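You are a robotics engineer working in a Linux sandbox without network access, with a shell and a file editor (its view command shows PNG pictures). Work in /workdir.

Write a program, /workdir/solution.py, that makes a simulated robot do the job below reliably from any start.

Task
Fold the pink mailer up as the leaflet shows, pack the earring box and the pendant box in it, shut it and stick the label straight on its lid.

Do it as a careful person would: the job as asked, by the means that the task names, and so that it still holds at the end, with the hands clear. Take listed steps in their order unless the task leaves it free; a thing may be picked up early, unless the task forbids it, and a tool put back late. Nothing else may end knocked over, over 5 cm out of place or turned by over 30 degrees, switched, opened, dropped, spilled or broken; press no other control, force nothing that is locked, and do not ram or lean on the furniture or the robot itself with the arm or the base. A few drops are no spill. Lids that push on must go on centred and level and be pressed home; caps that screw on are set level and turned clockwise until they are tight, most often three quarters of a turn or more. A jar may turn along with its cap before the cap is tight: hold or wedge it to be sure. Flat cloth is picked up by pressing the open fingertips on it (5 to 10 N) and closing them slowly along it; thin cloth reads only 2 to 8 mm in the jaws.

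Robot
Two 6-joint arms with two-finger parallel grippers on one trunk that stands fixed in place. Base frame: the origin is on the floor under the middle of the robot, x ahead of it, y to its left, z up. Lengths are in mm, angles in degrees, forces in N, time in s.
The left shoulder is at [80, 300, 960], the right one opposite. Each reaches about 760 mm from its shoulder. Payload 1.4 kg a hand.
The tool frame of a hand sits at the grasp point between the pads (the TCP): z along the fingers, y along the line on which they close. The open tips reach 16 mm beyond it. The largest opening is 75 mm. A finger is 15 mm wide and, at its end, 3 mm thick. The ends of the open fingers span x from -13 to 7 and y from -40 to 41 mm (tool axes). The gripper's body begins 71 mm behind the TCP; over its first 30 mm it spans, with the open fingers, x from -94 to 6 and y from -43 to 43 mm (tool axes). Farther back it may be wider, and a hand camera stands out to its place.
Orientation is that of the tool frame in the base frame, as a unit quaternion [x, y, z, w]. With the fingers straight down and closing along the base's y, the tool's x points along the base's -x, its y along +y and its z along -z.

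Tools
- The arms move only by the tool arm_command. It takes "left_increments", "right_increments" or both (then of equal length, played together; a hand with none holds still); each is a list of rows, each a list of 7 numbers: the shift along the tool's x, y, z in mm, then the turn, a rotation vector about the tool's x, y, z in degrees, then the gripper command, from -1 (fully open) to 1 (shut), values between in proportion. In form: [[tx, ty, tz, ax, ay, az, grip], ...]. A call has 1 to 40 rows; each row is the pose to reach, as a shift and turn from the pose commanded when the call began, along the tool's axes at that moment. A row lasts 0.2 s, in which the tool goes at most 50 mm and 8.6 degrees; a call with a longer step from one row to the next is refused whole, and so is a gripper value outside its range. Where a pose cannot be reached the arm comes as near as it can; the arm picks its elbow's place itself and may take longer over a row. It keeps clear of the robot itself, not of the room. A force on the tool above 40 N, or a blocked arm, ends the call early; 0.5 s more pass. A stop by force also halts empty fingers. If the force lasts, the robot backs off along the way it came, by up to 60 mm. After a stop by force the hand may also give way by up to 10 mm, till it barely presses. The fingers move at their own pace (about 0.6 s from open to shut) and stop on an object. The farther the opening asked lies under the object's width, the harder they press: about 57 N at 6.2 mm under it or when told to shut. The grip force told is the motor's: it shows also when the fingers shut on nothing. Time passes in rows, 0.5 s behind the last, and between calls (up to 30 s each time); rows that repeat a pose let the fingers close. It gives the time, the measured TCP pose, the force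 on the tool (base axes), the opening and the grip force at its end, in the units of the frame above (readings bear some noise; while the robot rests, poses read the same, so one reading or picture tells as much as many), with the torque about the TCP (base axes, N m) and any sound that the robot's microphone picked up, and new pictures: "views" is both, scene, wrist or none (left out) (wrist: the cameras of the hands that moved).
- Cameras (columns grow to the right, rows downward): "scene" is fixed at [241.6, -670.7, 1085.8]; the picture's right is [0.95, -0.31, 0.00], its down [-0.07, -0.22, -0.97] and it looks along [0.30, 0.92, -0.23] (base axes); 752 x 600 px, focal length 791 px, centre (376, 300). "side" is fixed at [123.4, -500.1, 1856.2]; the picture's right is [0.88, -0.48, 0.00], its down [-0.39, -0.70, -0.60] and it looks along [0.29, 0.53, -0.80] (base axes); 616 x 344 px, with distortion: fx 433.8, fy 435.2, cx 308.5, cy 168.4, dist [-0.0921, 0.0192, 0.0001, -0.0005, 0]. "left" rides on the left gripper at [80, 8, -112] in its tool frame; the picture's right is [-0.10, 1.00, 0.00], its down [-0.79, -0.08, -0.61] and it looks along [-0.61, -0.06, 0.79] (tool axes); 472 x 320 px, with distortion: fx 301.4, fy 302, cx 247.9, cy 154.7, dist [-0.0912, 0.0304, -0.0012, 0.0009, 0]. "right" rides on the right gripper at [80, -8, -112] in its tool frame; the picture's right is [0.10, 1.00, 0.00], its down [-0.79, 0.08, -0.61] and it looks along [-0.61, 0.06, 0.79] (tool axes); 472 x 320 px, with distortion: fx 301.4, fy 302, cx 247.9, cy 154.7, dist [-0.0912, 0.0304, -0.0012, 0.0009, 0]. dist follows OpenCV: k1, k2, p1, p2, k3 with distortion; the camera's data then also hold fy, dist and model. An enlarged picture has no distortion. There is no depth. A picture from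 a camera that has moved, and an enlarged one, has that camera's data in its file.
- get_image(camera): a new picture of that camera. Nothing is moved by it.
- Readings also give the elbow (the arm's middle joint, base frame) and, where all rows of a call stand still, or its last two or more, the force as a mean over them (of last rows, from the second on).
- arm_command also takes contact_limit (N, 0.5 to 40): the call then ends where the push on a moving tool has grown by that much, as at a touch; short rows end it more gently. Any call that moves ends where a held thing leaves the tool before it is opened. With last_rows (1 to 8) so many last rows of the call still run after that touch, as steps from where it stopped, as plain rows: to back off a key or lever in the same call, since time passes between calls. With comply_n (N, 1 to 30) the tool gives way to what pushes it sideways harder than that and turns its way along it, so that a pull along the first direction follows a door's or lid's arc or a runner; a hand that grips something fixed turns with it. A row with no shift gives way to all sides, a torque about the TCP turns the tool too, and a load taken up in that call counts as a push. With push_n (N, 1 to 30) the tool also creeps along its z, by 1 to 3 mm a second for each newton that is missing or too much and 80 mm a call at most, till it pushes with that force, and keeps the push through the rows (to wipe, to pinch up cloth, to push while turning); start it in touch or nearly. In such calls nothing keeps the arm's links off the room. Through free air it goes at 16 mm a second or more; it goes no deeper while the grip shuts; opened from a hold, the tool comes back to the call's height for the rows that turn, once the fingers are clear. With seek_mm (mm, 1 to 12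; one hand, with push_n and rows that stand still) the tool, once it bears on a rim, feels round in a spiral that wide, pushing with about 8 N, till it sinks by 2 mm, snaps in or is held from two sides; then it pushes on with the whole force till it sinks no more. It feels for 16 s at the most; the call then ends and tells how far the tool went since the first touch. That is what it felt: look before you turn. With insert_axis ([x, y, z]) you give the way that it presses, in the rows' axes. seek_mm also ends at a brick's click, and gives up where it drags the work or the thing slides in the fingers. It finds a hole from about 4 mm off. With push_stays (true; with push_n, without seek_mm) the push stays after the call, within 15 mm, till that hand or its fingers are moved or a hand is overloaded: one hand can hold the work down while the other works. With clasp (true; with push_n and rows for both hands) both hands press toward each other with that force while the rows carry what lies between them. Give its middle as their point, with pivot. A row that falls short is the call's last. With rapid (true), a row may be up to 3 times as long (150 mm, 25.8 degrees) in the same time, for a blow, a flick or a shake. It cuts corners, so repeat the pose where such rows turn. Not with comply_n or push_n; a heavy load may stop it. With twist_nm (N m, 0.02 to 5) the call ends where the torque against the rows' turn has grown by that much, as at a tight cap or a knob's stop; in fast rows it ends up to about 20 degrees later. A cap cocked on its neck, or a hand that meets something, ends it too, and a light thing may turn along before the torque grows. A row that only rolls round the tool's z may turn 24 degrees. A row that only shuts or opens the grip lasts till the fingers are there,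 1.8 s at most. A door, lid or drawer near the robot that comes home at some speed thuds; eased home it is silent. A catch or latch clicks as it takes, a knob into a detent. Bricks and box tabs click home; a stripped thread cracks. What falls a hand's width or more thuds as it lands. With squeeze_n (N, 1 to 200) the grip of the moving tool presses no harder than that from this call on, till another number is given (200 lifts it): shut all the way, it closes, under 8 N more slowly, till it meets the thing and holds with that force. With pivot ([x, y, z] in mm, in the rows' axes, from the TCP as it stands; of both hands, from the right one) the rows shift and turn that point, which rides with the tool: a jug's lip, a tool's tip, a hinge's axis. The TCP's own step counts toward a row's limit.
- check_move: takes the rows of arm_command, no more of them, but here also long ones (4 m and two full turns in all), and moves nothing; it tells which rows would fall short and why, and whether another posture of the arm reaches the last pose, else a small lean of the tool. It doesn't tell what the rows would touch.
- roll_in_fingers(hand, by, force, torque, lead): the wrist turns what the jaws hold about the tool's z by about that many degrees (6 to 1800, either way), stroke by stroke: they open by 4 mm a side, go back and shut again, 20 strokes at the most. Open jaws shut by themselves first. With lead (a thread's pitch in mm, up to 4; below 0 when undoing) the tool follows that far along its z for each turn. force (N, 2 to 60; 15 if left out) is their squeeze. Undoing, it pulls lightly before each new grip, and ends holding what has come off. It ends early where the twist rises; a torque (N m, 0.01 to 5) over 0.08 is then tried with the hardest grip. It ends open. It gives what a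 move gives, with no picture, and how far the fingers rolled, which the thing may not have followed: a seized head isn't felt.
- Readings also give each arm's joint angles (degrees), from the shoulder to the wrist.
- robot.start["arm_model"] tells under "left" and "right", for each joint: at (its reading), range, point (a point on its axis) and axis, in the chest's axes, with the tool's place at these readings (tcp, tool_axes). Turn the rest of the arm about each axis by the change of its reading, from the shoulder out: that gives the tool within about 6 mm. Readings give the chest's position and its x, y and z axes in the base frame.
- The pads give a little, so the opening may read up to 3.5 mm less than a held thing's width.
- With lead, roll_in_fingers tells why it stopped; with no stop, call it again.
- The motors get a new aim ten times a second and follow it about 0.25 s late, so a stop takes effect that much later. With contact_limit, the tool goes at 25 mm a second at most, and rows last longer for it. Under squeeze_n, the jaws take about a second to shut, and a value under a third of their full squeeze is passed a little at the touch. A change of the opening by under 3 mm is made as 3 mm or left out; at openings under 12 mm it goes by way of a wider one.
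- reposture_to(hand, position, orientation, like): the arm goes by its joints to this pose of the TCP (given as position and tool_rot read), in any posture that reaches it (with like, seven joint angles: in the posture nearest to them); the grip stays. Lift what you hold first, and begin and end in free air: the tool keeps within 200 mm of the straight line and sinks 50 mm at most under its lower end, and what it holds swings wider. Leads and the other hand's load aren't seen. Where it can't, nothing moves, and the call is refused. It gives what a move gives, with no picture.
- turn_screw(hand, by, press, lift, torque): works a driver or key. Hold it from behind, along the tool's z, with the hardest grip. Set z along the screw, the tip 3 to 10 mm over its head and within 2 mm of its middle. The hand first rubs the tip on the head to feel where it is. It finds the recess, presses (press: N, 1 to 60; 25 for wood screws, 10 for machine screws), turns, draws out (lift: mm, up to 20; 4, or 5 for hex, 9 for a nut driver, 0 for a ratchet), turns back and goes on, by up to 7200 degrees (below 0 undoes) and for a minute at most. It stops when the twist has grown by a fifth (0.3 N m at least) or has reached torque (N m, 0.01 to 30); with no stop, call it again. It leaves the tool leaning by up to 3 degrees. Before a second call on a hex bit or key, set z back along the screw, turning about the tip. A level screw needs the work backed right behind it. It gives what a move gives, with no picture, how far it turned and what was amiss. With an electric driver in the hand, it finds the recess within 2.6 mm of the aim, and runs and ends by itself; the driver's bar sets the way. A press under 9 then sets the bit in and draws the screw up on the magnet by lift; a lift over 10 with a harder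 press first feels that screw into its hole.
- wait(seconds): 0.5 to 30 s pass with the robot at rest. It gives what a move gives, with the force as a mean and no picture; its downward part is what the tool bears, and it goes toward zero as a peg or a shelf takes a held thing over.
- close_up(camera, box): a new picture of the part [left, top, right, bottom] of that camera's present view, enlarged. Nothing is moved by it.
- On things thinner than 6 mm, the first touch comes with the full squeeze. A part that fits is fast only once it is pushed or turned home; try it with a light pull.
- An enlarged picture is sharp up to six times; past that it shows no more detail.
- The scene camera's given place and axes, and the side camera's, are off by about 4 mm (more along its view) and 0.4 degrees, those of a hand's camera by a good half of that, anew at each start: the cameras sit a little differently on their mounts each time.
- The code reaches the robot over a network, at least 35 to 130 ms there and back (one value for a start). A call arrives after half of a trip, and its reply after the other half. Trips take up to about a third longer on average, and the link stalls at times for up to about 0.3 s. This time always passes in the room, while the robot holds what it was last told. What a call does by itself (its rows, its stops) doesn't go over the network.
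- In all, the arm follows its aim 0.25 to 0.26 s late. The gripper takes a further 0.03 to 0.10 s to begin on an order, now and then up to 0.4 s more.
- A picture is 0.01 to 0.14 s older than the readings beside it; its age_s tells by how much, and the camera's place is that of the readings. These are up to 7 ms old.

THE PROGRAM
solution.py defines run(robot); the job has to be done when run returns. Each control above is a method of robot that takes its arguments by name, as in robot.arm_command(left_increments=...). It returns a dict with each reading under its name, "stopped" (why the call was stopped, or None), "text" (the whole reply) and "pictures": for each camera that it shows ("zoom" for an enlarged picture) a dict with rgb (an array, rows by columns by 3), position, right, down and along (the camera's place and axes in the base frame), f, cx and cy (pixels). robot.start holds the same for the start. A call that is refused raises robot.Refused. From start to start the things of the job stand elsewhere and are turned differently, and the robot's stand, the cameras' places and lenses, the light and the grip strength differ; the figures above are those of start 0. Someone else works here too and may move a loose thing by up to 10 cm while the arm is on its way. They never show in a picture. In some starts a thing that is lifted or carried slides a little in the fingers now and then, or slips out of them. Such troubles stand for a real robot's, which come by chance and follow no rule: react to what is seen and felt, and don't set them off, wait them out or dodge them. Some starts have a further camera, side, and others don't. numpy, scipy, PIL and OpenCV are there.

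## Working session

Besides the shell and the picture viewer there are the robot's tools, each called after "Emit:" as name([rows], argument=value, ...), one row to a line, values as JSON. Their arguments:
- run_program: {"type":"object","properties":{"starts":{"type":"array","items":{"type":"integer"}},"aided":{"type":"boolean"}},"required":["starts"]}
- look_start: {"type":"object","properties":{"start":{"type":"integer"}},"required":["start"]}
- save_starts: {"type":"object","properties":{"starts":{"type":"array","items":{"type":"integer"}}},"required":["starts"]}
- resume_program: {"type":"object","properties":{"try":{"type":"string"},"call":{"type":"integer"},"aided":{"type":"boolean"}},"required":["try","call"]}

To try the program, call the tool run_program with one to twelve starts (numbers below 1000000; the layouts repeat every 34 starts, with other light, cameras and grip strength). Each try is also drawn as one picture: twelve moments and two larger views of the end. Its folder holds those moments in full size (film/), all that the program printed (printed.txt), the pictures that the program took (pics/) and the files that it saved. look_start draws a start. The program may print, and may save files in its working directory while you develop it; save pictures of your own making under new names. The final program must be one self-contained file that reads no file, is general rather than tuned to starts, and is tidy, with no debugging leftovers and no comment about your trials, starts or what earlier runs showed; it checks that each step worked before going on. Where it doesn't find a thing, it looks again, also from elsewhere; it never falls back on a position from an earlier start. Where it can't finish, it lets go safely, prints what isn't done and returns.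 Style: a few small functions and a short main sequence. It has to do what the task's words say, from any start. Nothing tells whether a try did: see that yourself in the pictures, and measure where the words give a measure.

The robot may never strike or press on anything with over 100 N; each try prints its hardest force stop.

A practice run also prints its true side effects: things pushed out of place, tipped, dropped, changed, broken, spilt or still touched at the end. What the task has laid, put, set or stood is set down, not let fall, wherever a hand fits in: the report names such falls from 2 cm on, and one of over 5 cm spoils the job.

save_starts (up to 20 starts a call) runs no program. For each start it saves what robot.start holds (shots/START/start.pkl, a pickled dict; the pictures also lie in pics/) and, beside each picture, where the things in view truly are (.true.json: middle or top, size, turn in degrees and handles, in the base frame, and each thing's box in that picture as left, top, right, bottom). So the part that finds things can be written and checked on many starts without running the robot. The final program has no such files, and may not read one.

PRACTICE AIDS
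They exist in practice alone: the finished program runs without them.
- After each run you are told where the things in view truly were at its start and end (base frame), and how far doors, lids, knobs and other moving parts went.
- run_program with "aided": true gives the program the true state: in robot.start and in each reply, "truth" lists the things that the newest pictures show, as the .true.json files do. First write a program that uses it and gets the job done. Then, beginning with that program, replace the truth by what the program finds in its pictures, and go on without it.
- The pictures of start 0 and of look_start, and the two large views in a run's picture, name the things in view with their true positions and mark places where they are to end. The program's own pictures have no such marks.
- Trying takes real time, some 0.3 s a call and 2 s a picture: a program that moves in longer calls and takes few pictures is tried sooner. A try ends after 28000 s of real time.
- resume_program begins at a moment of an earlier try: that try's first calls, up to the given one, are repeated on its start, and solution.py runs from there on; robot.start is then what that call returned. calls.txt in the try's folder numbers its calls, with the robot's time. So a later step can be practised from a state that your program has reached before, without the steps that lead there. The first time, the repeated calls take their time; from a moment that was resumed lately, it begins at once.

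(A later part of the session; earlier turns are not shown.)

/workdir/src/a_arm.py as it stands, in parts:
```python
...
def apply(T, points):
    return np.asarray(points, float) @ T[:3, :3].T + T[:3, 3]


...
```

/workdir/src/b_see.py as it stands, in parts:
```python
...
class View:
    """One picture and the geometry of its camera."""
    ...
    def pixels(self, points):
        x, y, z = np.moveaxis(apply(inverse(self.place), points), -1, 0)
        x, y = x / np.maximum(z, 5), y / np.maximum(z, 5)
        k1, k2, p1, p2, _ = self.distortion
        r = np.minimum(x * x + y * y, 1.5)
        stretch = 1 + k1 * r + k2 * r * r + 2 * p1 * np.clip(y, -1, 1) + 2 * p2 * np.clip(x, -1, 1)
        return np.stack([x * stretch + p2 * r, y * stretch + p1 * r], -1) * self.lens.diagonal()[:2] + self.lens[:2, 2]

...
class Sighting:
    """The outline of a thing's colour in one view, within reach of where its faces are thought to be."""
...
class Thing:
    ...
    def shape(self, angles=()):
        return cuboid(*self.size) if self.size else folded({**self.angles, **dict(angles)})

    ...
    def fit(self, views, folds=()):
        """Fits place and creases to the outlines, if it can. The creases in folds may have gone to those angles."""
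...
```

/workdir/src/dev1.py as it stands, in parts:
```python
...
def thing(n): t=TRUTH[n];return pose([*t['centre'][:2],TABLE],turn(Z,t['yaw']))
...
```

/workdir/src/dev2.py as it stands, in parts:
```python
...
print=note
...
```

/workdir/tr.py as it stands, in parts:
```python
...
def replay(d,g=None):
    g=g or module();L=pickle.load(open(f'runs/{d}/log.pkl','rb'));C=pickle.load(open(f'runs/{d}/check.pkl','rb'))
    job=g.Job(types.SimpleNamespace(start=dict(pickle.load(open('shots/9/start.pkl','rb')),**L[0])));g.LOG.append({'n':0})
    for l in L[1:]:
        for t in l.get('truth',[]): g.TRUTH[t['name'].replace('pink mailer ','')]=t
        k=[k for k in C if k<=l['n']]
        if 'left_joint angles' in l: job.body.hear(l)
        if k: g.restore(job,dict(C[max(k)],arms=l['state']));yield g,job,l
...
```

```bash
cd /workdir && cat src/e_job.py && cat ed.py ns.py pv.py tr.py w6.py
```

```text
WIDE_VIEWS = [((380, 270, 250), (75, 0, 0)), ((330, 400, 260), (80, 8, 0)), ((130, 400, 260), (100, 10, 0)), ((150, 265, 220), (100, -8, 0))]
NEAR_VIEWS = [((100, -100, 110), (130, 5, 70)), ((140, -140, 130), (120, 45, 85)), ((60, -260, 180), (145, 35, 80)),
              ((130, -120, 160), (75, -5, -25)), ((150, -50, 120), (170, 5, 20)), ((300, -170, 120), (190, 45, 70)),
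              ((290, -10, 110), (170, 30, -15)), ((190, -50, 110), (110, 45, -70)), ((150, 40, 110), (140, 45, -75)),
              ((130, 30, 170), (135, 15, -85)), ((150, -130, 110), (100, 20, 0))]
ROOM_FRAME = lying(0, 0, -90)
SIDES = [(1,), (-1,)]
UNMOVED = np.eye(4)[None]
TRIES = 4


@dataclass(eq=False)
class Step:
    """An action on the mailer, the variants of its arguments, what has to be fetched for it and how else than by its creases it is checked."""
    name: str
    action: callable
    variants: list
    fetch: callable = None
    check: callable = None
    in_place: bool = False
    needs: callable = any
    begun: bool = False


class Job:
    def __init__(self, robot):
        self.body = Body(robot)
        self.cameras = [Camera(arm.name, arm) for arm in self.body.arms] + [Camera('scene')]
        self.mailer = Thing('pink mailer', 'pink')
        self.boxes = [Thing('pendant box', 'purple', (48, 75, 18)), Thing('earring box', 'black', (50, 50, 18))]
        self.label = Thing('label', 'white', (60, 80, 0), 62)
        self.folds = {}

    def pictures(self, cameras):
        return [View(camera, self.body.robot.get_image(camera=camera.name)['pictures'][camera.name]) for camera in cameras]

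    def tour(self, frame=ROOM_FRAME, stops=WIDE_VIEWS):
        views = []
        for point, angles in stops:
            self.body.together(frame, point, pointing(*angles))
            views += self.pictures(self.cameras[:2] if views else self.cameras)
        return views

    def survey(self):
        """Finds the things and the free table, and measures the arms' errors against the flat blank."""
        views = self.tour()
        for camera in self.cameras:
            learn_camera(camera, views)
        self.mailer.spot(views)
        views += self.tour(lying(*np.clip(apply(self.mailer.frame, 50 * Y)[:2], (410, -50), (480, 50)), -90), NEAR_VIEWS)
        self.mailer.frame, explained = calibrate(views, self.mailer.frame)
        for arm in self.body.arms:
            arm.start_afresh(0)
        if explained < 0.75:
            raise Mishap('the views of the mailer do not agree')
        for thing in self.boxes + [self.label]:
            thing.spot(views)
            if not thing.fit([view for view in views if view.camera is self.cameras[thing is self.label]]):
                raise Mishap(f'the {thing.name} is not clear to see')
        self.room = Room(views, self.mailer, self.boxes, self.label)

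    def look(self):
        """Parks the hands and finds the mailer anew, with the creases that were last worked on."""
        for arm in self.body.arms:
            self.body.park(arm, self.mailer.frame)
        if not (self.mailer.follow(self.pictures(self.cameras), self.folds) or self.mailer.follow(self.tour(), self.folds)):
            raise Mishap('the mailer is not clear to see')
        self.folds = {}
        compare(self)

    def view_from(self, arm, waypoint):
        self.body.hop(arm, waypoint)
        return self.pictures([camera for camera in self.cameras if camera.arm is arm])

    def look_at(self, thing, arm):
        """Finds a thing anew with a hand's camera. If it is gone, it is first sought from all round."""
        for attempt in range(3):
            if attempt:
                thing.spot(self.tour())
            place = thing.frame[:2, 3] - arm.points[0, :2]
            reach = np.clip(np.linalg.norm(place) - 35, 230, 480)
            frame = lying(*arm.points[0, :2], np.degrees(np.arctan2(place[1], place[0])))
            aside = 70 * arm.side * (1 if attempt == 2 else -1)
            if thing.follow(self.view_from(arm, way(frame, (reach, aside, 80 + thing.height), pointing(0, (reach - 230) / 11)))):
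                return
        raise Mishap(f'the {thing.name} is not clear to see')

    def easiest(self, action, variants):
        """The least strain of an action at a fixed place, and the first variant of its arguments that has about that."""
        strains = np.array([self.room.strain(Rehearsal(self.body, action, *variant), UNMOVED)[0] for variant in variants])
        return strains.min(), variants[np.argmax(strains < strains.min() + 0.14)]

    def has(self, folds):
        return all(self.mailer.angles.get(crease, 0) >= angle for crease, angle in folds.items() if angle > 0)

    def open_variants(self, step):
        """The variants of a step that are still to do, each with its rehearsal."""
        rehearsals = [(variant, Rehearsal(self.body, step.action, ORIGIN, *variant)) for variant in step.variants]
        done = [not step.check and self.has(rehearsal.result) for _, rehearsal in rehearsals]
        return [] if step.needs(done) else [pair for pair, is_done in zip(rehearsals, done) if not is_done]

    def strain(self, steps, places):
        moves = motions(places)
        return self.room.crowding(self.mailer, moves) + sum(
            np.min([self.room.strain(rehearsal, moves) for _, rehearsal in self.open_variants(step)] or [0], 0) for step in steps)

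    def make_room(self, steps):
        """Slides the mailer, if the first steps are awkward where it lies, to where as many as possible are easy."""
        due = steps[:1] + list(takewhile(lambda step: step.in_place, steps[1:]))
        for _ in range(5):
            here = self.strain(due, [place_of(self.mailer.frame)])[0]
            if here < 0.2:
                return
            routes = Routes(self.body, self.room, self.mailer)
            strains = self.strain(due, routes.places[routes.goals]) if len(routes.goals) else np.array([here])
            note(f'room here {here:.2f} best {strains.min():.2f} of {len(strains)}')
            if strains.min() > here - 0.15:
                return
            goals = routes.goals[strains < strains.min() + 0.05]
            for step in steps[len(due):]:
                easy = self.strain([step], routes.places[goals]) < 0.1
                if not easy.any():
                    break
                goals = goals[easy]
            self.slide(*routes.first_leg(goals[routes.costs[goals].argmin()]))

    def slide(self, handle, places):
        (arm, other), moves = self.body.pair(handle[0]), motions(places)
        note(f'slide {arm.name} {places[0].round()} {places[-1].round()}')
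        self.body.hop(other, way(own(ROOM_FRAME, other), (430, 300, 200), pointing(90, 15)))
        pinch(self.body, arm, handle[1].carried(moves[0]))
        for part in np.array_split(moves, len(moves) // 4 + 1):
            self.body.go(arm, *(handle[1].backed(1.5).carried(move, opening=0, speed=10) for move in part))
            self.mailer.frame = part[-1] @ ORIGIN
            self.body.feel(arm, 0.5, 9)
        let_go(self.body, arm)
        self.body.park(arm, self.mailer.frame)
        self.look()

    def do(self, steps):
        """Does the first of the steps, unless it is done already, and checks it."""
        step = steps[0]
        if self.is_done(step):
            return
        if handles(self.mailer) and not step.in_place:
            self.make_room(steps)
        variants = [(self.mailer.frame, *variant) for variant, _ in self.open_variants(step)]
        strain, arguments = self.easiest(step.action, variants)
        note(f'{step.name} {strain:.2f} {[a for a in arguments if np.ndim(a) == 0]}')
        if strain > 1.5:
            raise Mishap('there is no room for it')
        if step.fetch:
            step.fetch(arguments[-1])
        step.begun, self.folds = True, Rehearsal(self.body, step.action, *arguments).result or {}
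        step.action(self.body, *arguments)
        if not step.in_place:
            self.look()
        if not self.is_done(step):
            raise Mishap('the pictures do not show it done')

    def is_done(self, step):
        return step.begun and step.check() if step.check else not self.open_variants(step)

    def best_grasp(self, box, axes=((PACKING, 0),)):
        self.room.furnish([other for other in self.boxes if other is not box])
        turns = range(0, 360, 90 if box.size[0] == box.size[1] else 180)
        return self.easiest(pick_box, [(box.frame @ pose(R=turn(Z, yaw + skew)), R) for R, skew in axes for yaw in turns])

    def put_aside(self, box):
        """Sets a box down where it is clear of the blank and can be taken for packing, unless it lies so already."""
        def unfitness(places):
            moves = motions(places)
            clear = np.min([off_blank(blank, moves[:, :3, 3]) for blank in blanks], 0) - max(box.size) / 2
            return self.room.strain(Rehearsal(self.body, pick_box, ORIGIN, PACKING), moves) + self.room.crowding(box, moves) + shortfall(clear, 90)
        middle, work = pose(50 * Y), lying(max(400, self.room.edge + 130), 20, -90)
        blanks = [between(self.mailer.frame @ middle, work @ middle, t) @ inverse(middle) for t in np.linspace(0, 1, 5)]
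        here = unfitness([place_of(self.best_grasp(box)[1][0])])[0]
        if here < 0.3:
            return
        self.look_at(box, self.body.left)
        strain, (source, held) = self.best_grasp(box, [(ahead(pitch, lean), skew) for lean, skew, pitch in sorted(
            product((0, 10, -10, 20, -20), (0, 14, -14, 26, -26), (20, 35, 48)), key=lambda v: abs(v[0]) + abs(v[1]) ** 2 / 24 + v[2] / 9)])
        places = np.array(list(product(range(int(self.room.edge) + 40, 640, 20), range(140, 520, 20), range(-150, -20, 20))))
        costs = unfitness(places) + self.room.strain(Rehearsal(self.body, pick_box, ORIGIN, held), motions(places))
        costs += np.linalg.norm(places[:, :2] - source[:2, 3], axis=1) / 2000 + abs(places[:, 2] - place_of(source)[2]) / 3000
        note(f'aside {box.name} here {here:.2f} grasp {strain:.2f} best {costs.min():.2f} {places[costs.argmin()]}')
        if costs.min() < here:
            pick_box(self.body, source, held)
            box.frame = lying(*places[costs.argmin()])
            set_box_down(self.body, box.frame, held)

    def fetch_box(self, box, _):
        self.look_at(box, self.body.left)
        if self.best_grasp(box)[0] > 0.8:
            self.put_aside(box)
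            self.look_at(box, self.body.left)
        pick_box(self.body, *self.best_grasp(box)[1])

    def is_packed(self, box):
        views = self.view_from(self.body.left, way(self.mailer.frame, (0, -35, 100), ahead(25)))
        inside = outside(self.mailer.faces[:1], GRID) < -5
        packed = share(views, box.colour, box.size[2])[inside].sum() * CELL ** 2 > 0.4 * box.size[0] * box.size[1]
        note(f'inside {share(views, box.colour, box.size[2])[inside].sum() * CELL ** 2 / box.size[0] / box.size[1]:.2f} black {share(views, "black", 18)[inside].sum() / 100:.2f}')
        self.body.park(self.body.left, self.mailer.frame)
        if packed:
            self.boxes.remove(box)
        self.room.furnish(self.boxes)
        return packed

    def is_shut(self):
        return abs(self.mailer.seen['back'] + self.mailer.seen['lid'] - 180) < 10 and self.mailer.seen['tuck'] > 60

    def is_labelled(self):
        place = self.mailer.frame @ LABEL_PLACE
        label = replace(self.label, frame=place, height=LABEL_PLACE[2, 3])
        found = label.fit(self.view_from(self.body.right, way(place, (60, -25, 85), ahead(15))))
        self.body.park(self.body.right, self.mailer.frame)
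        note(f'label seen {found} {place_of(inverse(place) @ label.frame).round(1)}')
        compare(self)
        return found and np.less(apart(place, label.frame), (25, 10)).all()

    def peeling(self, grip):
        self.label.frame = self.label.frame @ pose(R=turn(Z, 180 * (self.label.frame[0, 1] < 0)))
        return self.easiest(peel_label, [(self.label.frame, grip, pitch) for pitch in (60, 66, 52, 45, 36)])

    def fetch_label(self, grip):
        self.look_at(self.label, self.body.right)
        peel_label(self.body, *self.peeling(grip)[1])

    def label_grips(self):
        grips = [pointing(90 + heading, 90, roll) for heading in (0, -15, 15, -30, 30) for roll in (-90, 90)]
        strains = np.array([self.peeling(grip)[0] for grip in grips])
        return [(grip,) for grip, strain in zip(grips, strains) if strain < strains.min() + 0.15]

    def back_off(self):
        """Lets go of whatever the fingers hold and draws them out."""
        for arm in self.body.arms:
            let_go(self.body, arm, 30 * (arm.at.point[2] < TABLE + 130), 30, np.clip(arm.width + 12, 30, 75))

    def insist(self, name, action, *arguments):
        for attempt in range(TRIES):
            try:
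                if attempt and action != self.survey:
                    self.back_off()
                    self.look()
                return action(*arguments)
            except Mishap as mishap:
                print(f'{name}: {mishap}')
        raise Mishap(name)


def first_step():
    return Step('crease a back ear', crease_back_ear, [
        (side, pitch, across, facing, heading, *hold) for hold, pitch, heading, facing, across, side
        in product(((36, 42), (104, 49)), (22, 32, 42), (25, -20, 70, -65, 110, -110, -140), (1, -1), (1, -1), (1, -1))])


def plan_steps(job):
    flat_side = -1 if job.has({('back ear', 1): 90}) else 1
    return [Step('stand the front wall up', crease_front_wall, [(flat_side, lean) for lean in (0, 15)]),
            *[Step('fold a front ear in', fold_front_ear, [side]) for side in SIDES],
            Step('crease the other back ear', crease_other_back_ear, [(flat_side,)]),
            Step('stand the back wall up and roll a side wall', raise_back_wall, SIDES[::-1]),
            Step('roll the other side wall', roll_other_wall, SIDES, needs=all),
            *[Step(f'pack the {box.name}', put_box_in, [side], partial(job.fetch_box, box), partial(job.is_packed, box))
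              for box, side in zip(job.boxes, SIDES)],
            *[Step('fold a lid wing', fold_wing, [side]) for side in SIDES],
            Step('fold the tuck flap', bend_tuck, SIDES[::-1]),
            Step('shut the lid', shut_lid, SIDES, check=job.is_shut),
            Step('stick the label on', stick_label, job.label_grips(), job.fetch_label, job.is_labelled, in_place=True)]


def clear_table(job):
    for box in sorted(job.boxes, key=lambda box: job.best_grasp(box)[0]):
        job.insist(f'put the {box.name} aside', job.put_aside, box)
    job.room.furnish(job.boxes)
    job.look()
    job.insist('crease a back ear', job.do, [first_step()])
def sub(f,a,b,n=1):
    p=f'/workdir/src/{f}.py';s=open(p).read()
    assert s.count(a)>=1,(f,a)
    assert n==0 or s.count(a)==n,(f,a,s.count(a))
    open(p,'w').write(s.replace(a,b))
import re
def fn(f,name,new):
    """replace a top-level def/class or method by name"""
    p=f'/workdir/src/{f}.py';L=open(p).read().split('\n')
    i=[k for k,l in enumerate(L) if re.match(r'\s*(def|class) '+name+r'\b',l)];assert len(i)==1,(name,i);i=i[0]
    ind=len(L[i])-len(L[i].lstrip());j=i+1
    while j<len(L) and (not L[j].strip() or len(L[j])-len(L[j].lstrip())>ind): j+=1
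    if new:
        while not L[j-1].strip(): j-=1
    L[i:j]=new.strip('\n').split('\n') if new else [];open(p,'w').write('\n'.join(L))
"""python ns.py RUN [starts] : notes, shortened"""
import sys,glob,re
def short(d,full=False):
    out=[]
    for l in open(d+'/notes.txt'):
        l=re.sub(r'\s+',' ',l).replace('[ ','[').replace(' ]',']').strip()
        m=re.match(r'\d+ fit \w+ (\d+) (\d+)(.*)',l)
        if m and int(m[1])>130+4*int(m[2]): l=m[3].strip()
        m=re.match(r'\d+ err \[(\S+) (\S+) (\S+)\](.*)',l)
        if m and max(abs(float(x)) for x in m.groups()[:3])<2.5: l=m[4].strip()
        if re.match(r'\d+ (go|spot.* 0\.[4-9]|spot.* 1\.)',l): l=''
        if l: out.append(l)
    return out
if __name__=='__main__':
    for d in sorted(glob.glob(f'runs/{sys.argv[1]}*')):
        sel=[a.split(':') for a in sys.argv[2:] if a.split(':')[0]==d.split('start')[1]]
        if len(sys.argv)>2 and not sel: continue
        try: o=short(d)
        except OSError: print(d,'no notes');continue
        if not sel: o=[l for l in o if re.search(r': |GAVE|DONE|unreach|SHORT|calib|stopped|thud|\d err',l)];o=[re.sub(r'( [lr]?[A-Z][A-Za-z]{0,2}-?\d+[,\d-]*)+$','',l)[:90] for l in o]
        elif len(sel[0])>1:
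            n=0;a,b=map(int,(sel[0][1:]+[9999])[:2]);o=[l for l in o if a<=(n:=int(l.split()[0]) if l.split()[0].isdigit() else n)<=b]
        print('==',d[5:],' | '.join(o))
"""python pv.py RUN n n n : montage of pictures by call number"""
import pickle,cv2,numpy as np,sys
L=pickle.load(open(f'/workdir/runs/{sys.argv[1]}/log.pkl','rb'));N=[int(x) for x in sys.argv[2:]]
I=[]
for l in L:
    if l['n'] in N:
        for k,p in l.get('pictures',{}).items():
            im=np.ascontiguousarray(p['rgb']);im=cv2.resize(im,(472,320)) if k!='scene' else cv2.resize(im[140:600,20:698],(472,320));cv2.putText(im,str(l['n']),(4,16),0,.6,(255,255,0),2);I.append(im)
I+=[0*I[0]]*(-len(I)%3)
cv2.imwrite('/workdir/v/a.png',np.vstack([np.hstack(I[i:i+3]) for i in range(0,len(I),3)])[...,::-1])
"""python tr.py RUN from to : fingertips in the true mailer frame per call"""
import sys,pickle,types,glob,numpy as np,build
def module():
    mod=types.ModuleType('sol');sys.modules['sol']=mod;exec(compile(build.source(),'solution.py','exec'),mod.__dict__);return mod
def replay(d,g=None):
    g=g or module();L=pickle.load(open(f'runs/{d}/log.pkl','rb'));C=pickle.load(open(f'runs/{d}/check.pkl','rb'))
    job=g.Job(types.SimpleNamespace(start=dict(pickle.load(open('shots/9/start.pkl','rb')),**L[0])));g.LOG.append({'n':0})
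    for l in L[1:]:
        for t in l.get('truth',[]): g.TRUTH[t['name'].replace('pink mailer ','')]=t
        k=[k for k in C if k<=l['n']]
        if 'left_joint angles' in l: job.body.hear(l)
        if k: g.restore(job,dict(C[max(k)],arms=l['state']));yield g,job,l
if __name__=='__main__':
    for g,job,l in replay(sys.argv[1]):
        b=g.brief()
        if int(sys.argv[2])<=l['n']<=int(sys.argv[3]):
            F=g.inverse(g.true_frame(*sys.argv[4:]))
            print(l['n'],l['call'][:3],*[f"{a.name[0]}{g.apply(F,a.fingertip).round(1)} want{g.apply(F,a.at.point).round(0)} w{a.width} g{l[a.name+'_grip_force']} f{(F[:3,:3]@l[a.name+'_wrist_force']).round(0)}" for a in job.body.arms if a.name+'_increments' in l['kw']],b,l.get('stopped') or '')
"""state of a run at a checkpoint, offline"""
import tr,pickle,types,numpy as np
def at(d,call=None):
    g=tr.module();g.DRY=True;last=None
    for g,job,l in tr.replay(d,g):
        if l['n']==call: break
    return g,job
def why(g,job,action,variant,places):
    r=g.Rehearsal(job.body,action,g.ORIGIN,*variant);g.WHY.clear();s=job.room.strain(r,g.motions(places))
    for i,p in enumerate(places): print(np.round(p),'%.2f'%s[i],*[w[0]+str([int(x[i]) for x in w[1:]]) for w in g.WHY])
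    return r
def joints(g,r,place):
    for arm,ways in r.ways.items():
        for w in ways:
            q,m=arm.solve(g.motions([place])[0]@w.tool);print(arm.name[0],(w.point-(0,0,740)).round(),q.round(),'%.0f'%m)
```

```bash
cd /workdir && python ns.py 088 1 | cut -c1-3500; echo; python ns.py 088 4 | cut -c1-4000; echo; python ns.py 088 2 | cut -c1-2500; ls runs/088_start11 runs/088_start11/*; tail -5 runs/088_start11/calls.txt
```

```text
== 088_start1 47 calibrated 0.97 | 47 spot earring box 0.38 | M444,-68,-95 | 49 aside pendant box here 3.78 grasp 0.00 best 0.17 [420 360 -90] | 52 box 46.3 | 54 box 46.3 | 58 fit earr 175 13 | 58 aside earring box here 4.00 grasp 0.00 best 0.18 [420 440 -110] | 61 box 48.2 | 63 box 48.2 | 70 crease a back ear 0.00 [1, 22, 1, 1, 25, 36, 42] | 74 edge [46.8 0. 1.] | 75 pried [34.6 1.2 34.5] rBE44 | 79 flat [-33.1 -1.7 5.5] rBE172 | rBE96 | 87 stand the front wall up 0.03 [-1, 0] | 89 held 1.0 [77.3 41.2 2.2] rBE90 | 93 under [54.5 -1.6 3.3] F5 rBE95 rO5 rW3 M448,-68,-97 | 95 flat [-43.9 0.3 14.6] F156 lFE-45 rFE-45 rBE91 rO0 M453,-66,-100 | F94 lFE-41 rFE-41 M450,-67,-98 | 105 fold a front ear in 0.00 [1] | 110 flat 5.1 F90 rFE172 M454,-68,-97 | rFE96 | 120 fold a front ear in 0.00 [-1] | 125 flat 4.5 lFE172 M460,-69,-98 | lFE96 | 135 crease the other back ear 0.00 [-1] | 141 under [44. 1.3 5.8] lBE21 M463,-69,-97 | 143 flat [-35.7 -4. 4.4] lBE172 | lBE96 | lBE~44/96 | 153 crease the other back ear: the pictures do not show it done | lBE~44/96 | 162 crease the other back ear 0.00 [-1] | 168 under [37.3 -0.7 8.8] | 170 flat [-36.4 -4.5 4.9] lBE172 | lBE100 | lBE~44/100 | 180 crease the other back ear: the pictures do not show it done | lBE~44/100 | 189 crease the other back ear 0.00 [-1] | 195 under [38.6 1.6 9.1] | 197 flat [-35.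 -5. 4.6] lBE172 | lBE102 | lBE~44/102 | 207 crease the other back ear: the pictures do not show it done | 207 GAVE UP crease the other back ear

== 088_start4 47 calibrated 0.96 | 49 fit earr 129 0 M446,52,-115 | 49 aside earring box here 0.49 grasp 0.00 best 0.04 [395 340 -30] | 52 box 48.6 | 53 box 48.6 | 57 fit pend 122 0 | 57 aside pendant box here 25.73 grasp 0.00 best 0.12 [635 300 -50] | 60 box 46.4 | 61 box 46.4 | 68 crease a back ear 0.00 [-1, 22, 1, 1, 25, 36, 42] | 72 edge [47.1 0.3 -0.8] | 73 pried [36.1 -0.5 30.4] lBE40 | 77 flat [-35.7 -3.4 4.2] lBE172 | lBE96 | 85 stand the front wall up 0.03 [1, 0] | 87 held 0.8 [77.7 37.7 0.5] lBE90 | 91 under [55.3 2.6 6.7] F7 lFE3 lBE97 lO6 lW4 M450,49,-114 | 93 flat [-36.9 -1.6 14.1] F151 lFE-28 lBE91 lO0 lW1 rFE-28 M455,42,-109 | F93 lFE-39 rFE-39 M452,43,-111 | 103 fold a front ear in 0.00 [1] | 108 flat 4.6 rFE172 M455,43,-111 | F90 rFE96 | 118 fold a front ear in 0.00 [-1] | 123 flat 5.3 lFE172 M460,42,-111 | lFE96 | 133 crease the other back ear 0.00 [1] | 139 under [43. 1.2 5.6] rBE10 M464,44,-111 | 141 flat [-33.6 -5.4 4.8] rBE172 | rBE96 | 151 room here 26.81 best 0.01 of 867 | 151 slide right [464. 45. -109.] [434. 30. -109.] | rBE89 M435,32,-109 | 163 stand the back wall up and roll a side wall 0.01 [1] | 173 back up B83 M438,29,-110 | 177 under [114.9 1.1 6.9] rO8 rT4 rI4 M432,33,-108 | 178 roll rBE92 rO90 rT97 rI14 | 181 pinched 5.3 rFE90 rT70 rI110 M434,37,-109 | 182 !! heard click rT88 rI92 | 183 seated 5.7 rBE89 | B87 | 192 roll the other side wall 0.01 [-1] | 198 under [112.9 0.7 6.4] lO9 lT5 lI4 M434,32,-109 | 199 roll lO88 lT96 lI15 | 202 pinched 5.7 lFE90 lT74 lI107 | 203 !! heard click lT89 lI92 | 204 seated 5.7 | lI~43/91 | 213 roll the other side wall: the pictures do not show it done | lI~43/91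 | 222 roll the other side wall 0.01 [-1] | 228 under [109.5 0.1 7.7] M437,31,-110 | 229 roll | 232 pinched 5.7 | 234 seated 5.7 | 236 pinched 5.7 | 238 seated 5.7 | 240 pinched 5.7 | 242 seated 5.7 | lI~42/92 | 251 roll the other side wall: the pictures do not show it done | lI~42/92 | 260 roll the other side wall 0.01 [-1] | 266 under [109.3 0.2 6.4] | 267 roll | 270 pinched 5.7 | 272 seated 5.7 | 274 pinched 5.7 | 276 seated 5.7 | 278 pinched 5.7 | 280 seated 5.7 | lI~42/91 | 289 roll the other side wall: the pictures do not show it done | 289 GAVE UP roll the other side wall

== 088_start2 47 calibrated 0.93 | M391,-11,-71 | 49 aside pendant box here 1.83 grasp 0.00 best 0.17 [320 340 -130] | 52 box 46.8 | 53 box 46.8 | 57 fit earr 130 0 | 57 aside earring box here 1.46 grasp 0.00 best 0.16 [580 280 -70] | 60 box 48.6 | 61 box 48.4 | 68 crease a back ear 0.00 [1, 22, 1, 1, 25, 36, 42] | 72 edge [45.5 -0.5 -0.2] | 73 pried [33.4 -0.1 32.3] rBE24 | 77 flat [-34.6 -2.3 5.5] rBE172 | rBE95 | 85 stand the front wall up 0.00 [-1, 0] | 87 held 1.0 [77.5 40.1 1.2] rBE90 | 91 under [53.1 1.8 6.2] F8 rBE96 rO6 rW3 M396,-11,-73 | 93 flat [-43.1 -2.3 12.2] F159 lFE-56 rFE-56 rBE91 rO0 M400,-6,-76 | F95 lFE-42 rFE-42 | 103 room here 0.21 best 0.00 of 804 | 103 slide right [398. -8. -75.] [383. -8. -90.] | M385,-5,-88 | 116 fold a front ear in 0.00 [1] | 121 flat 5.0 F90 rFE172 M388,-5,-88 | rFE96 | 131 fold a front ear in 0.00 [-1] | 136 flat 5.0 lFE172 M392,-5,-88 | lFE96 | 146 crease the other back ear 0.00 [-1] | 152 under [45. 1.2 4.5] lBE18 | 154 flat [-33.4 -2.8 5.3] lBE172 | lBE95 | 164 room here 0.46 best 0.06 of 825 | 164 slide right [393. -6. -89.] [393. -81. -79.] | M392,-81,-78 | 177 stand the back wall up and roll a side wall 0.04 [-1] | 187 back up B84 lBE90 M397,-80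,-76 | 191 under [113.2 0.3 6.5] lO8 lT5 lI4 M394,-83,-78 | 192 roll lO89 lT98 lI12 | 195 pinched 5.6 lFE90 lT72 lI108 | 196 !! heard click lT90 lI91 | 197 seated 5.7 | 206 roll the other side wall 0.04 [1] | 212 under [114.5 2. 9.6] B87 rO8 rT5 rI4 | 213 roll rO88 rT93 rI22 M395,-80,-77 | 216 pinched 5.6 rFE90 rT72 rI108 | 217 !! heard click rT89 rI91 | 218 seated 5.6 | rO~108/90 rI~80/91 | 227 pack the pendant box 0.00 [1] | 229 fit pend 127 0 | 232 box 46.6 | 235 box 46.6 | 244 inside 0.68 black 0.06 | 245 pack the earring box 0.00 [-1] | 247 fit earr 185 50 | 247 fit earr 181 80 | 262 fit earr 161 30 | 262 fit earr 184 99 | 277 fit earr 185 47 | 277 fit earr 135 92 | 277 pack the earring box: the earring box is not clear to see | 280 unreachable right [269. -149. 990.] [30. 14. 86. 88. 87. 20.] 1 | 286 pack the earring box 0.00 [-1] | 288 fit earr 166 97 | 288 fit earr 193 107 | 303 fit earr 162 31 | 303 fit earr 180 93 | 318 fit earr 140 37 | 318 fit earr 171 92 | 318 pack the earring box: the earring box is not clear to see | 321 unreachable right [269. -149. 990.] [30. 14. 86. 88. 87. 20.] 1 | 327 pack the earring box 0.00 [-1] | 329 fit earr 124 84 | 329 fit earr 178 49 | 344 fit earr 165 34 | 344 fit earr 189 82 | 359 fit earr 135 42 | 359 fit earr 199 93 
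runs/088_start11/calls.txt
runs/088_start11/film.png
runs/088_start11/printed.txt
runs/088_start11/solution.py

runs/088_start11:
calls.txt
film
film.png
pics
printed.txt
solution.py

runs/088_start11/film:
00_0s.png
01_4s.png
02_10s.png
03_17s.png
04_17s.png
05_23s.png
06_23s.png
07_29s.png
08_37s.png
09_42s.png
10_51s.png
11_51s.png

runs/088_start11/pics:
000_left.json
000_left.png
000_right.json
000_right.png
000_scene.json
000_scene.png
000_side.json
000_side.png
002_left.json
002_left.png
003_right.json
003_right.png
004_scene.json
004_scene.png
006_left.json
006_left.png
007_right.json
007_right.png
010_left.json
010_left.png
011_right.json
011_right.png
013_left.json
013_left.png
014_right.json
014_right.png
017_left.json
017_left.png
018_right.json
018_right.png
019_scene.json
019_scene.png
021_left.json
021_left.png
022_right.json
022_right.png
025_left.json
025_left.png
026_right.json
026_right.png
028_left.json
028_left.png
029_right.json
029_right.png
032_left.json
032_left.png
033_right.json
033_right.png
035_left.json
035_left.png
036_right.json
036_right.png
039_left.json
039_left.png
040_right.json
040_right.png
042_left.json
042_left.png
043_right.json
043_right.png
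046_left.json
046_left.png
047_right.json
047_right.png
049_left.json
049_left.png
050_right.json
050_right.png
053_left.json
053_left.png
054_right.json
054_right.png
43 44.6 s get_image
44 44.6 s get_image
45 50.7 s arm_command
46 50.7 s get_image
47 50.8 s get_image
```

```bash
cd /workdir && cat runs/088_start11/printed.txt | head; python pv.py 088_start1 151 152 153; cp v/a.png v/b.png; python pv.py 088_start4 211 212 213; cp v/a.png v/c.png; python pv.py 088_start2 247 262 277; python -c "
import cv2,numpy as np
cv2.imwrite('v/a.png',np.vstack([cv2.imread('v/'+k+'.png') for k in 'bca']))"
```

```text
(no output)
```

View /workdir/v/a.png

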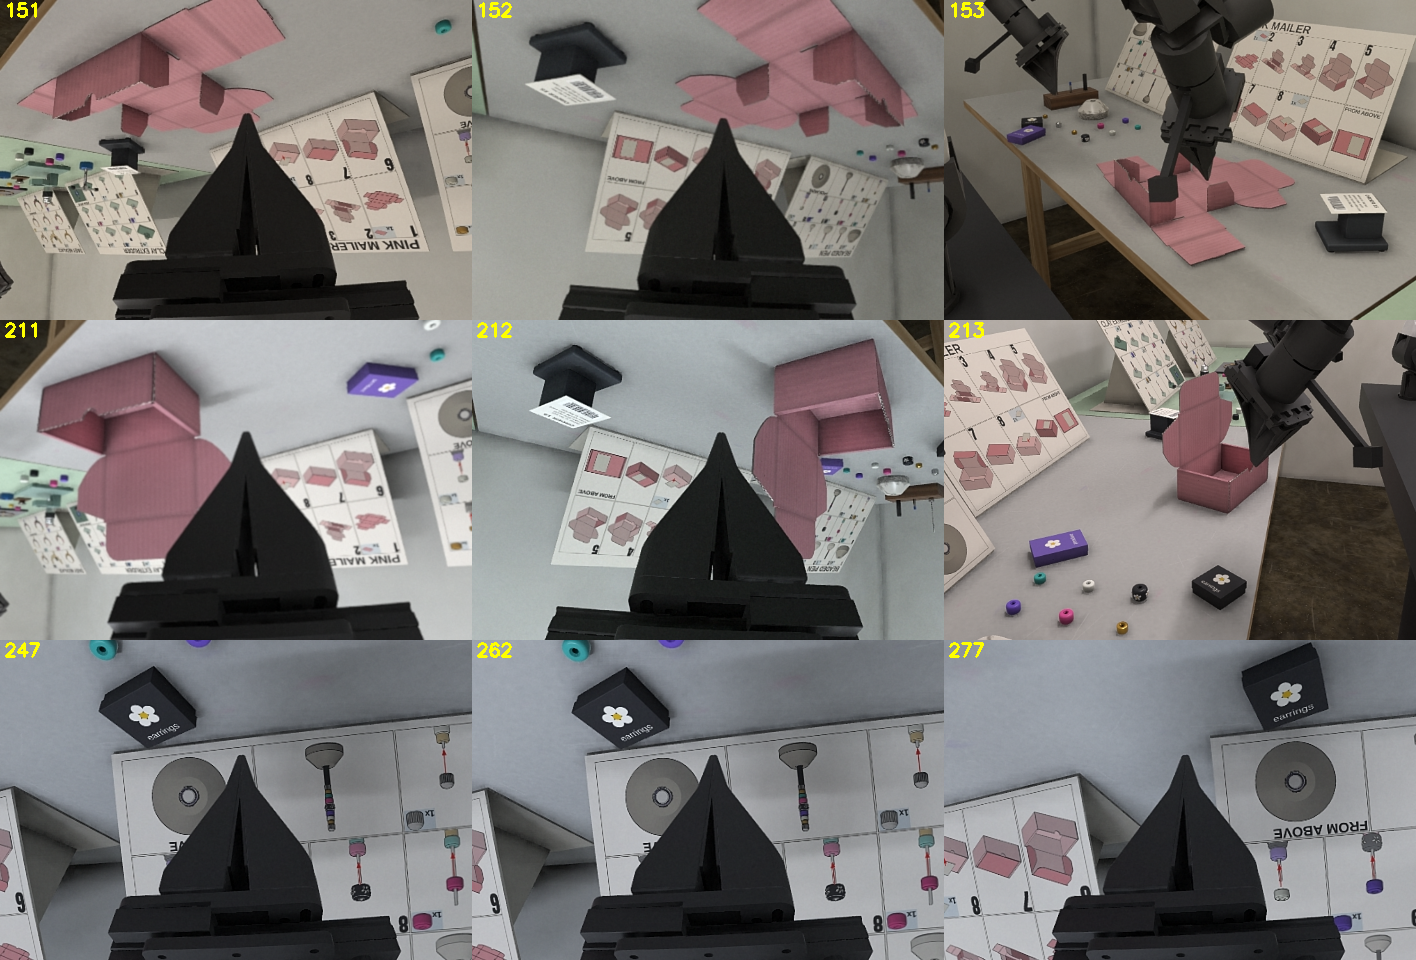

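```bash
cd /workdir && cat > w8.py <<'EOF'
"""python w8.py RUN n n n 'folds' : refit of the mailer offline with overlay"""
import sys,tr,pickle,numpy as np,cv2
def views_at(d,N,g=None):
    V=[]
    for g,job,l in tr.replay(d,g):
        if l['n'] in N:
            for k,p in l['pictures'].items(): V.append(g.View([c for c in job.cameras if c.name==k][0],p))
        if l['n']==max(N): break
    g.DRY=True
    return g,job,V
def overlay(g,thing,V,reach=25):
    I=[]
    for v in V:
        im=np.uint8(v.rgb).copy();im=cv2.resize(im,None,fx=1.5,fy=1.5)
        F=g.apply(thing.frame,thing.shape(thing.seen))
        for f in F: cv2.polylines(im,[np.int32(v.pixels(f)*1.5)],True,(0,255,0),1)
        s=g.Sighting(v,thing.colour,F,reach)
        for p in s.pixels: cv2.circle(im,tuple(np.int32(p*1.5)),2,(0,0,255),-1)
        I.append(im[:480,:708] if v.camera.arm else im[250:730,200:908])
    cv2.imwrite('v/a.png',np.hstack(I)[...,::-1])
if __name__=='__main__':
    g,job,V=views_at(sys.argv[1],[int(x) for x in sys.argv[2:-1]]);folds=eval(sys.argv[-1])
    ls=g.least_squares
    def spy(*a,**k):
        r=ls(*a,**k);print('cost %.1f'%r.cost,r.nfev,r.x.round(2));return r
    g.least_squares=spy
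    print(job.mailer.angles,job.mailer.fit(V,folds),job.mailer.seen);overlay(g,job.mailer,V)
EOF
python w8.py 088_start1 151 152 153 "{('back ear',-1):90}"; cp v/a.png v/b.png; python w8.py 088_start4 211 212 213 "{('wall',-1):90,('lining',-1):90}"; python -c "
import cv2,numpy as np
cv2.imwrite('v/a.png',np.vstack([cv2.imread('v/'+k+'.png') for k in 'ba']))"
```

```text
cost 4203.5 7 [ 0.32 -0.11 -0.1   0.35 -0.28  1.1   1.2   0.28]
cost 606.0 7 [ 0.32 -0.1  -0.11  0.32 -0.39  0.63  0.95  0.27]
cost 1761.4 14 [ 0.33 -0.12 -0.13  0.32 -0.01  0.42  0.98 -0.04]
cost 489.7 13 [ 0.32 -0.1  -0.11  0.31 -0.39  0.74  0.86 -0.04]
cost 4929.9 6 [ 0.31 -0.1  -0.1   0.34 -0.24  0.83  1.25  0.16]
cost 724.5 7 [ 0.31 -0.1  -0.1   0.32 -0.39  0.61  0.96  0.07]
0 fit pink 534 55  F91 lFE96 lBE96 rFE96 rBE91 M462,-70,-98
{('back ear', 1): 90, 'front': 92, ('front ear', 1): 90, ('front ear', -1): 90, ('back ear', -1): np.float64(44.1090021996436)} True {('back ear', 1): np.float64(91.5731835448433), 'front': np.float64(90.0441782934845), ('front ear', 1): np.float64(93.6928524049144), ('front ear', -1): np.float64(94.28008193176925), ('back ear', -1): np.float64(44.1090021996436)}
cost 952.6 9 [ 0.08 -0.36 -0.02 -0.   -0.01  0.01  0.   -0.    0.28 -0.5   0.   -0.    0.08]
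cost 299.8 5 [ 0.08 -0.37 -0.01  0.   -0.01  0.01 -0.   -0.    0.27 -0.15  0.   -0.01  0.09]
cost 915.1 15 [ 0.08 -0.36 -0.02 -0.   -0.01  0.01 -0.   -0.    0.28 -0.49  0.    1.78 -1.27]
cost 295.7 13 [ 0.08 -0.37 -0.01 -0.   -0.02  0.01 -0.   -0.    0.27 -0.07  0.    1.78 -0.09]
cost 4129.1 15 [  0.06  -0.38   0.01  -0.    -0.03   0.02  -0.    -0.     0.26  -0.06  -0.     2.36 -10.01]
cost 994.0 6 [ 0.07 -0.39 -0.    0.   -0.03  0.02  0.    0.    0.26 -0.04 -0.    2.35 -9.27]
0 fit pink 492 7  F89 B89 lFE89 lBE89 lO90 lT88 lI91 rFE90 rBE90 rO90 rT87 rI92 M435,31,-110
{('back ear', -1): 90, 'front': 92, ('front ear', 1): 90, ('front ear', -1): 90, ('back ear', 1): 90, 'back': 88, ('wall', 1): 90, ('lining', 1): 90, ('wall', -1): 90, ('lining', -1): np.float64(42.854270830418635)} True {('back ear', -1): np.float64(90.0), 'front': np.float64(91.90807664870252), ('front ear', 1): np.float64(90.06450549657036), ('front ear', -1): np.float64(90.0), ('back ear', 1): np.float64(90.0), 'back': np.float64(89.33701620335601), ('wall', 1): np.float64(89.64764152569423), ('lining', 1): np.float64(90.0), ('wall', -1): np.float64(89.43089008859178), ('lining', -1): np.float64(42.854270830418635)}
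```

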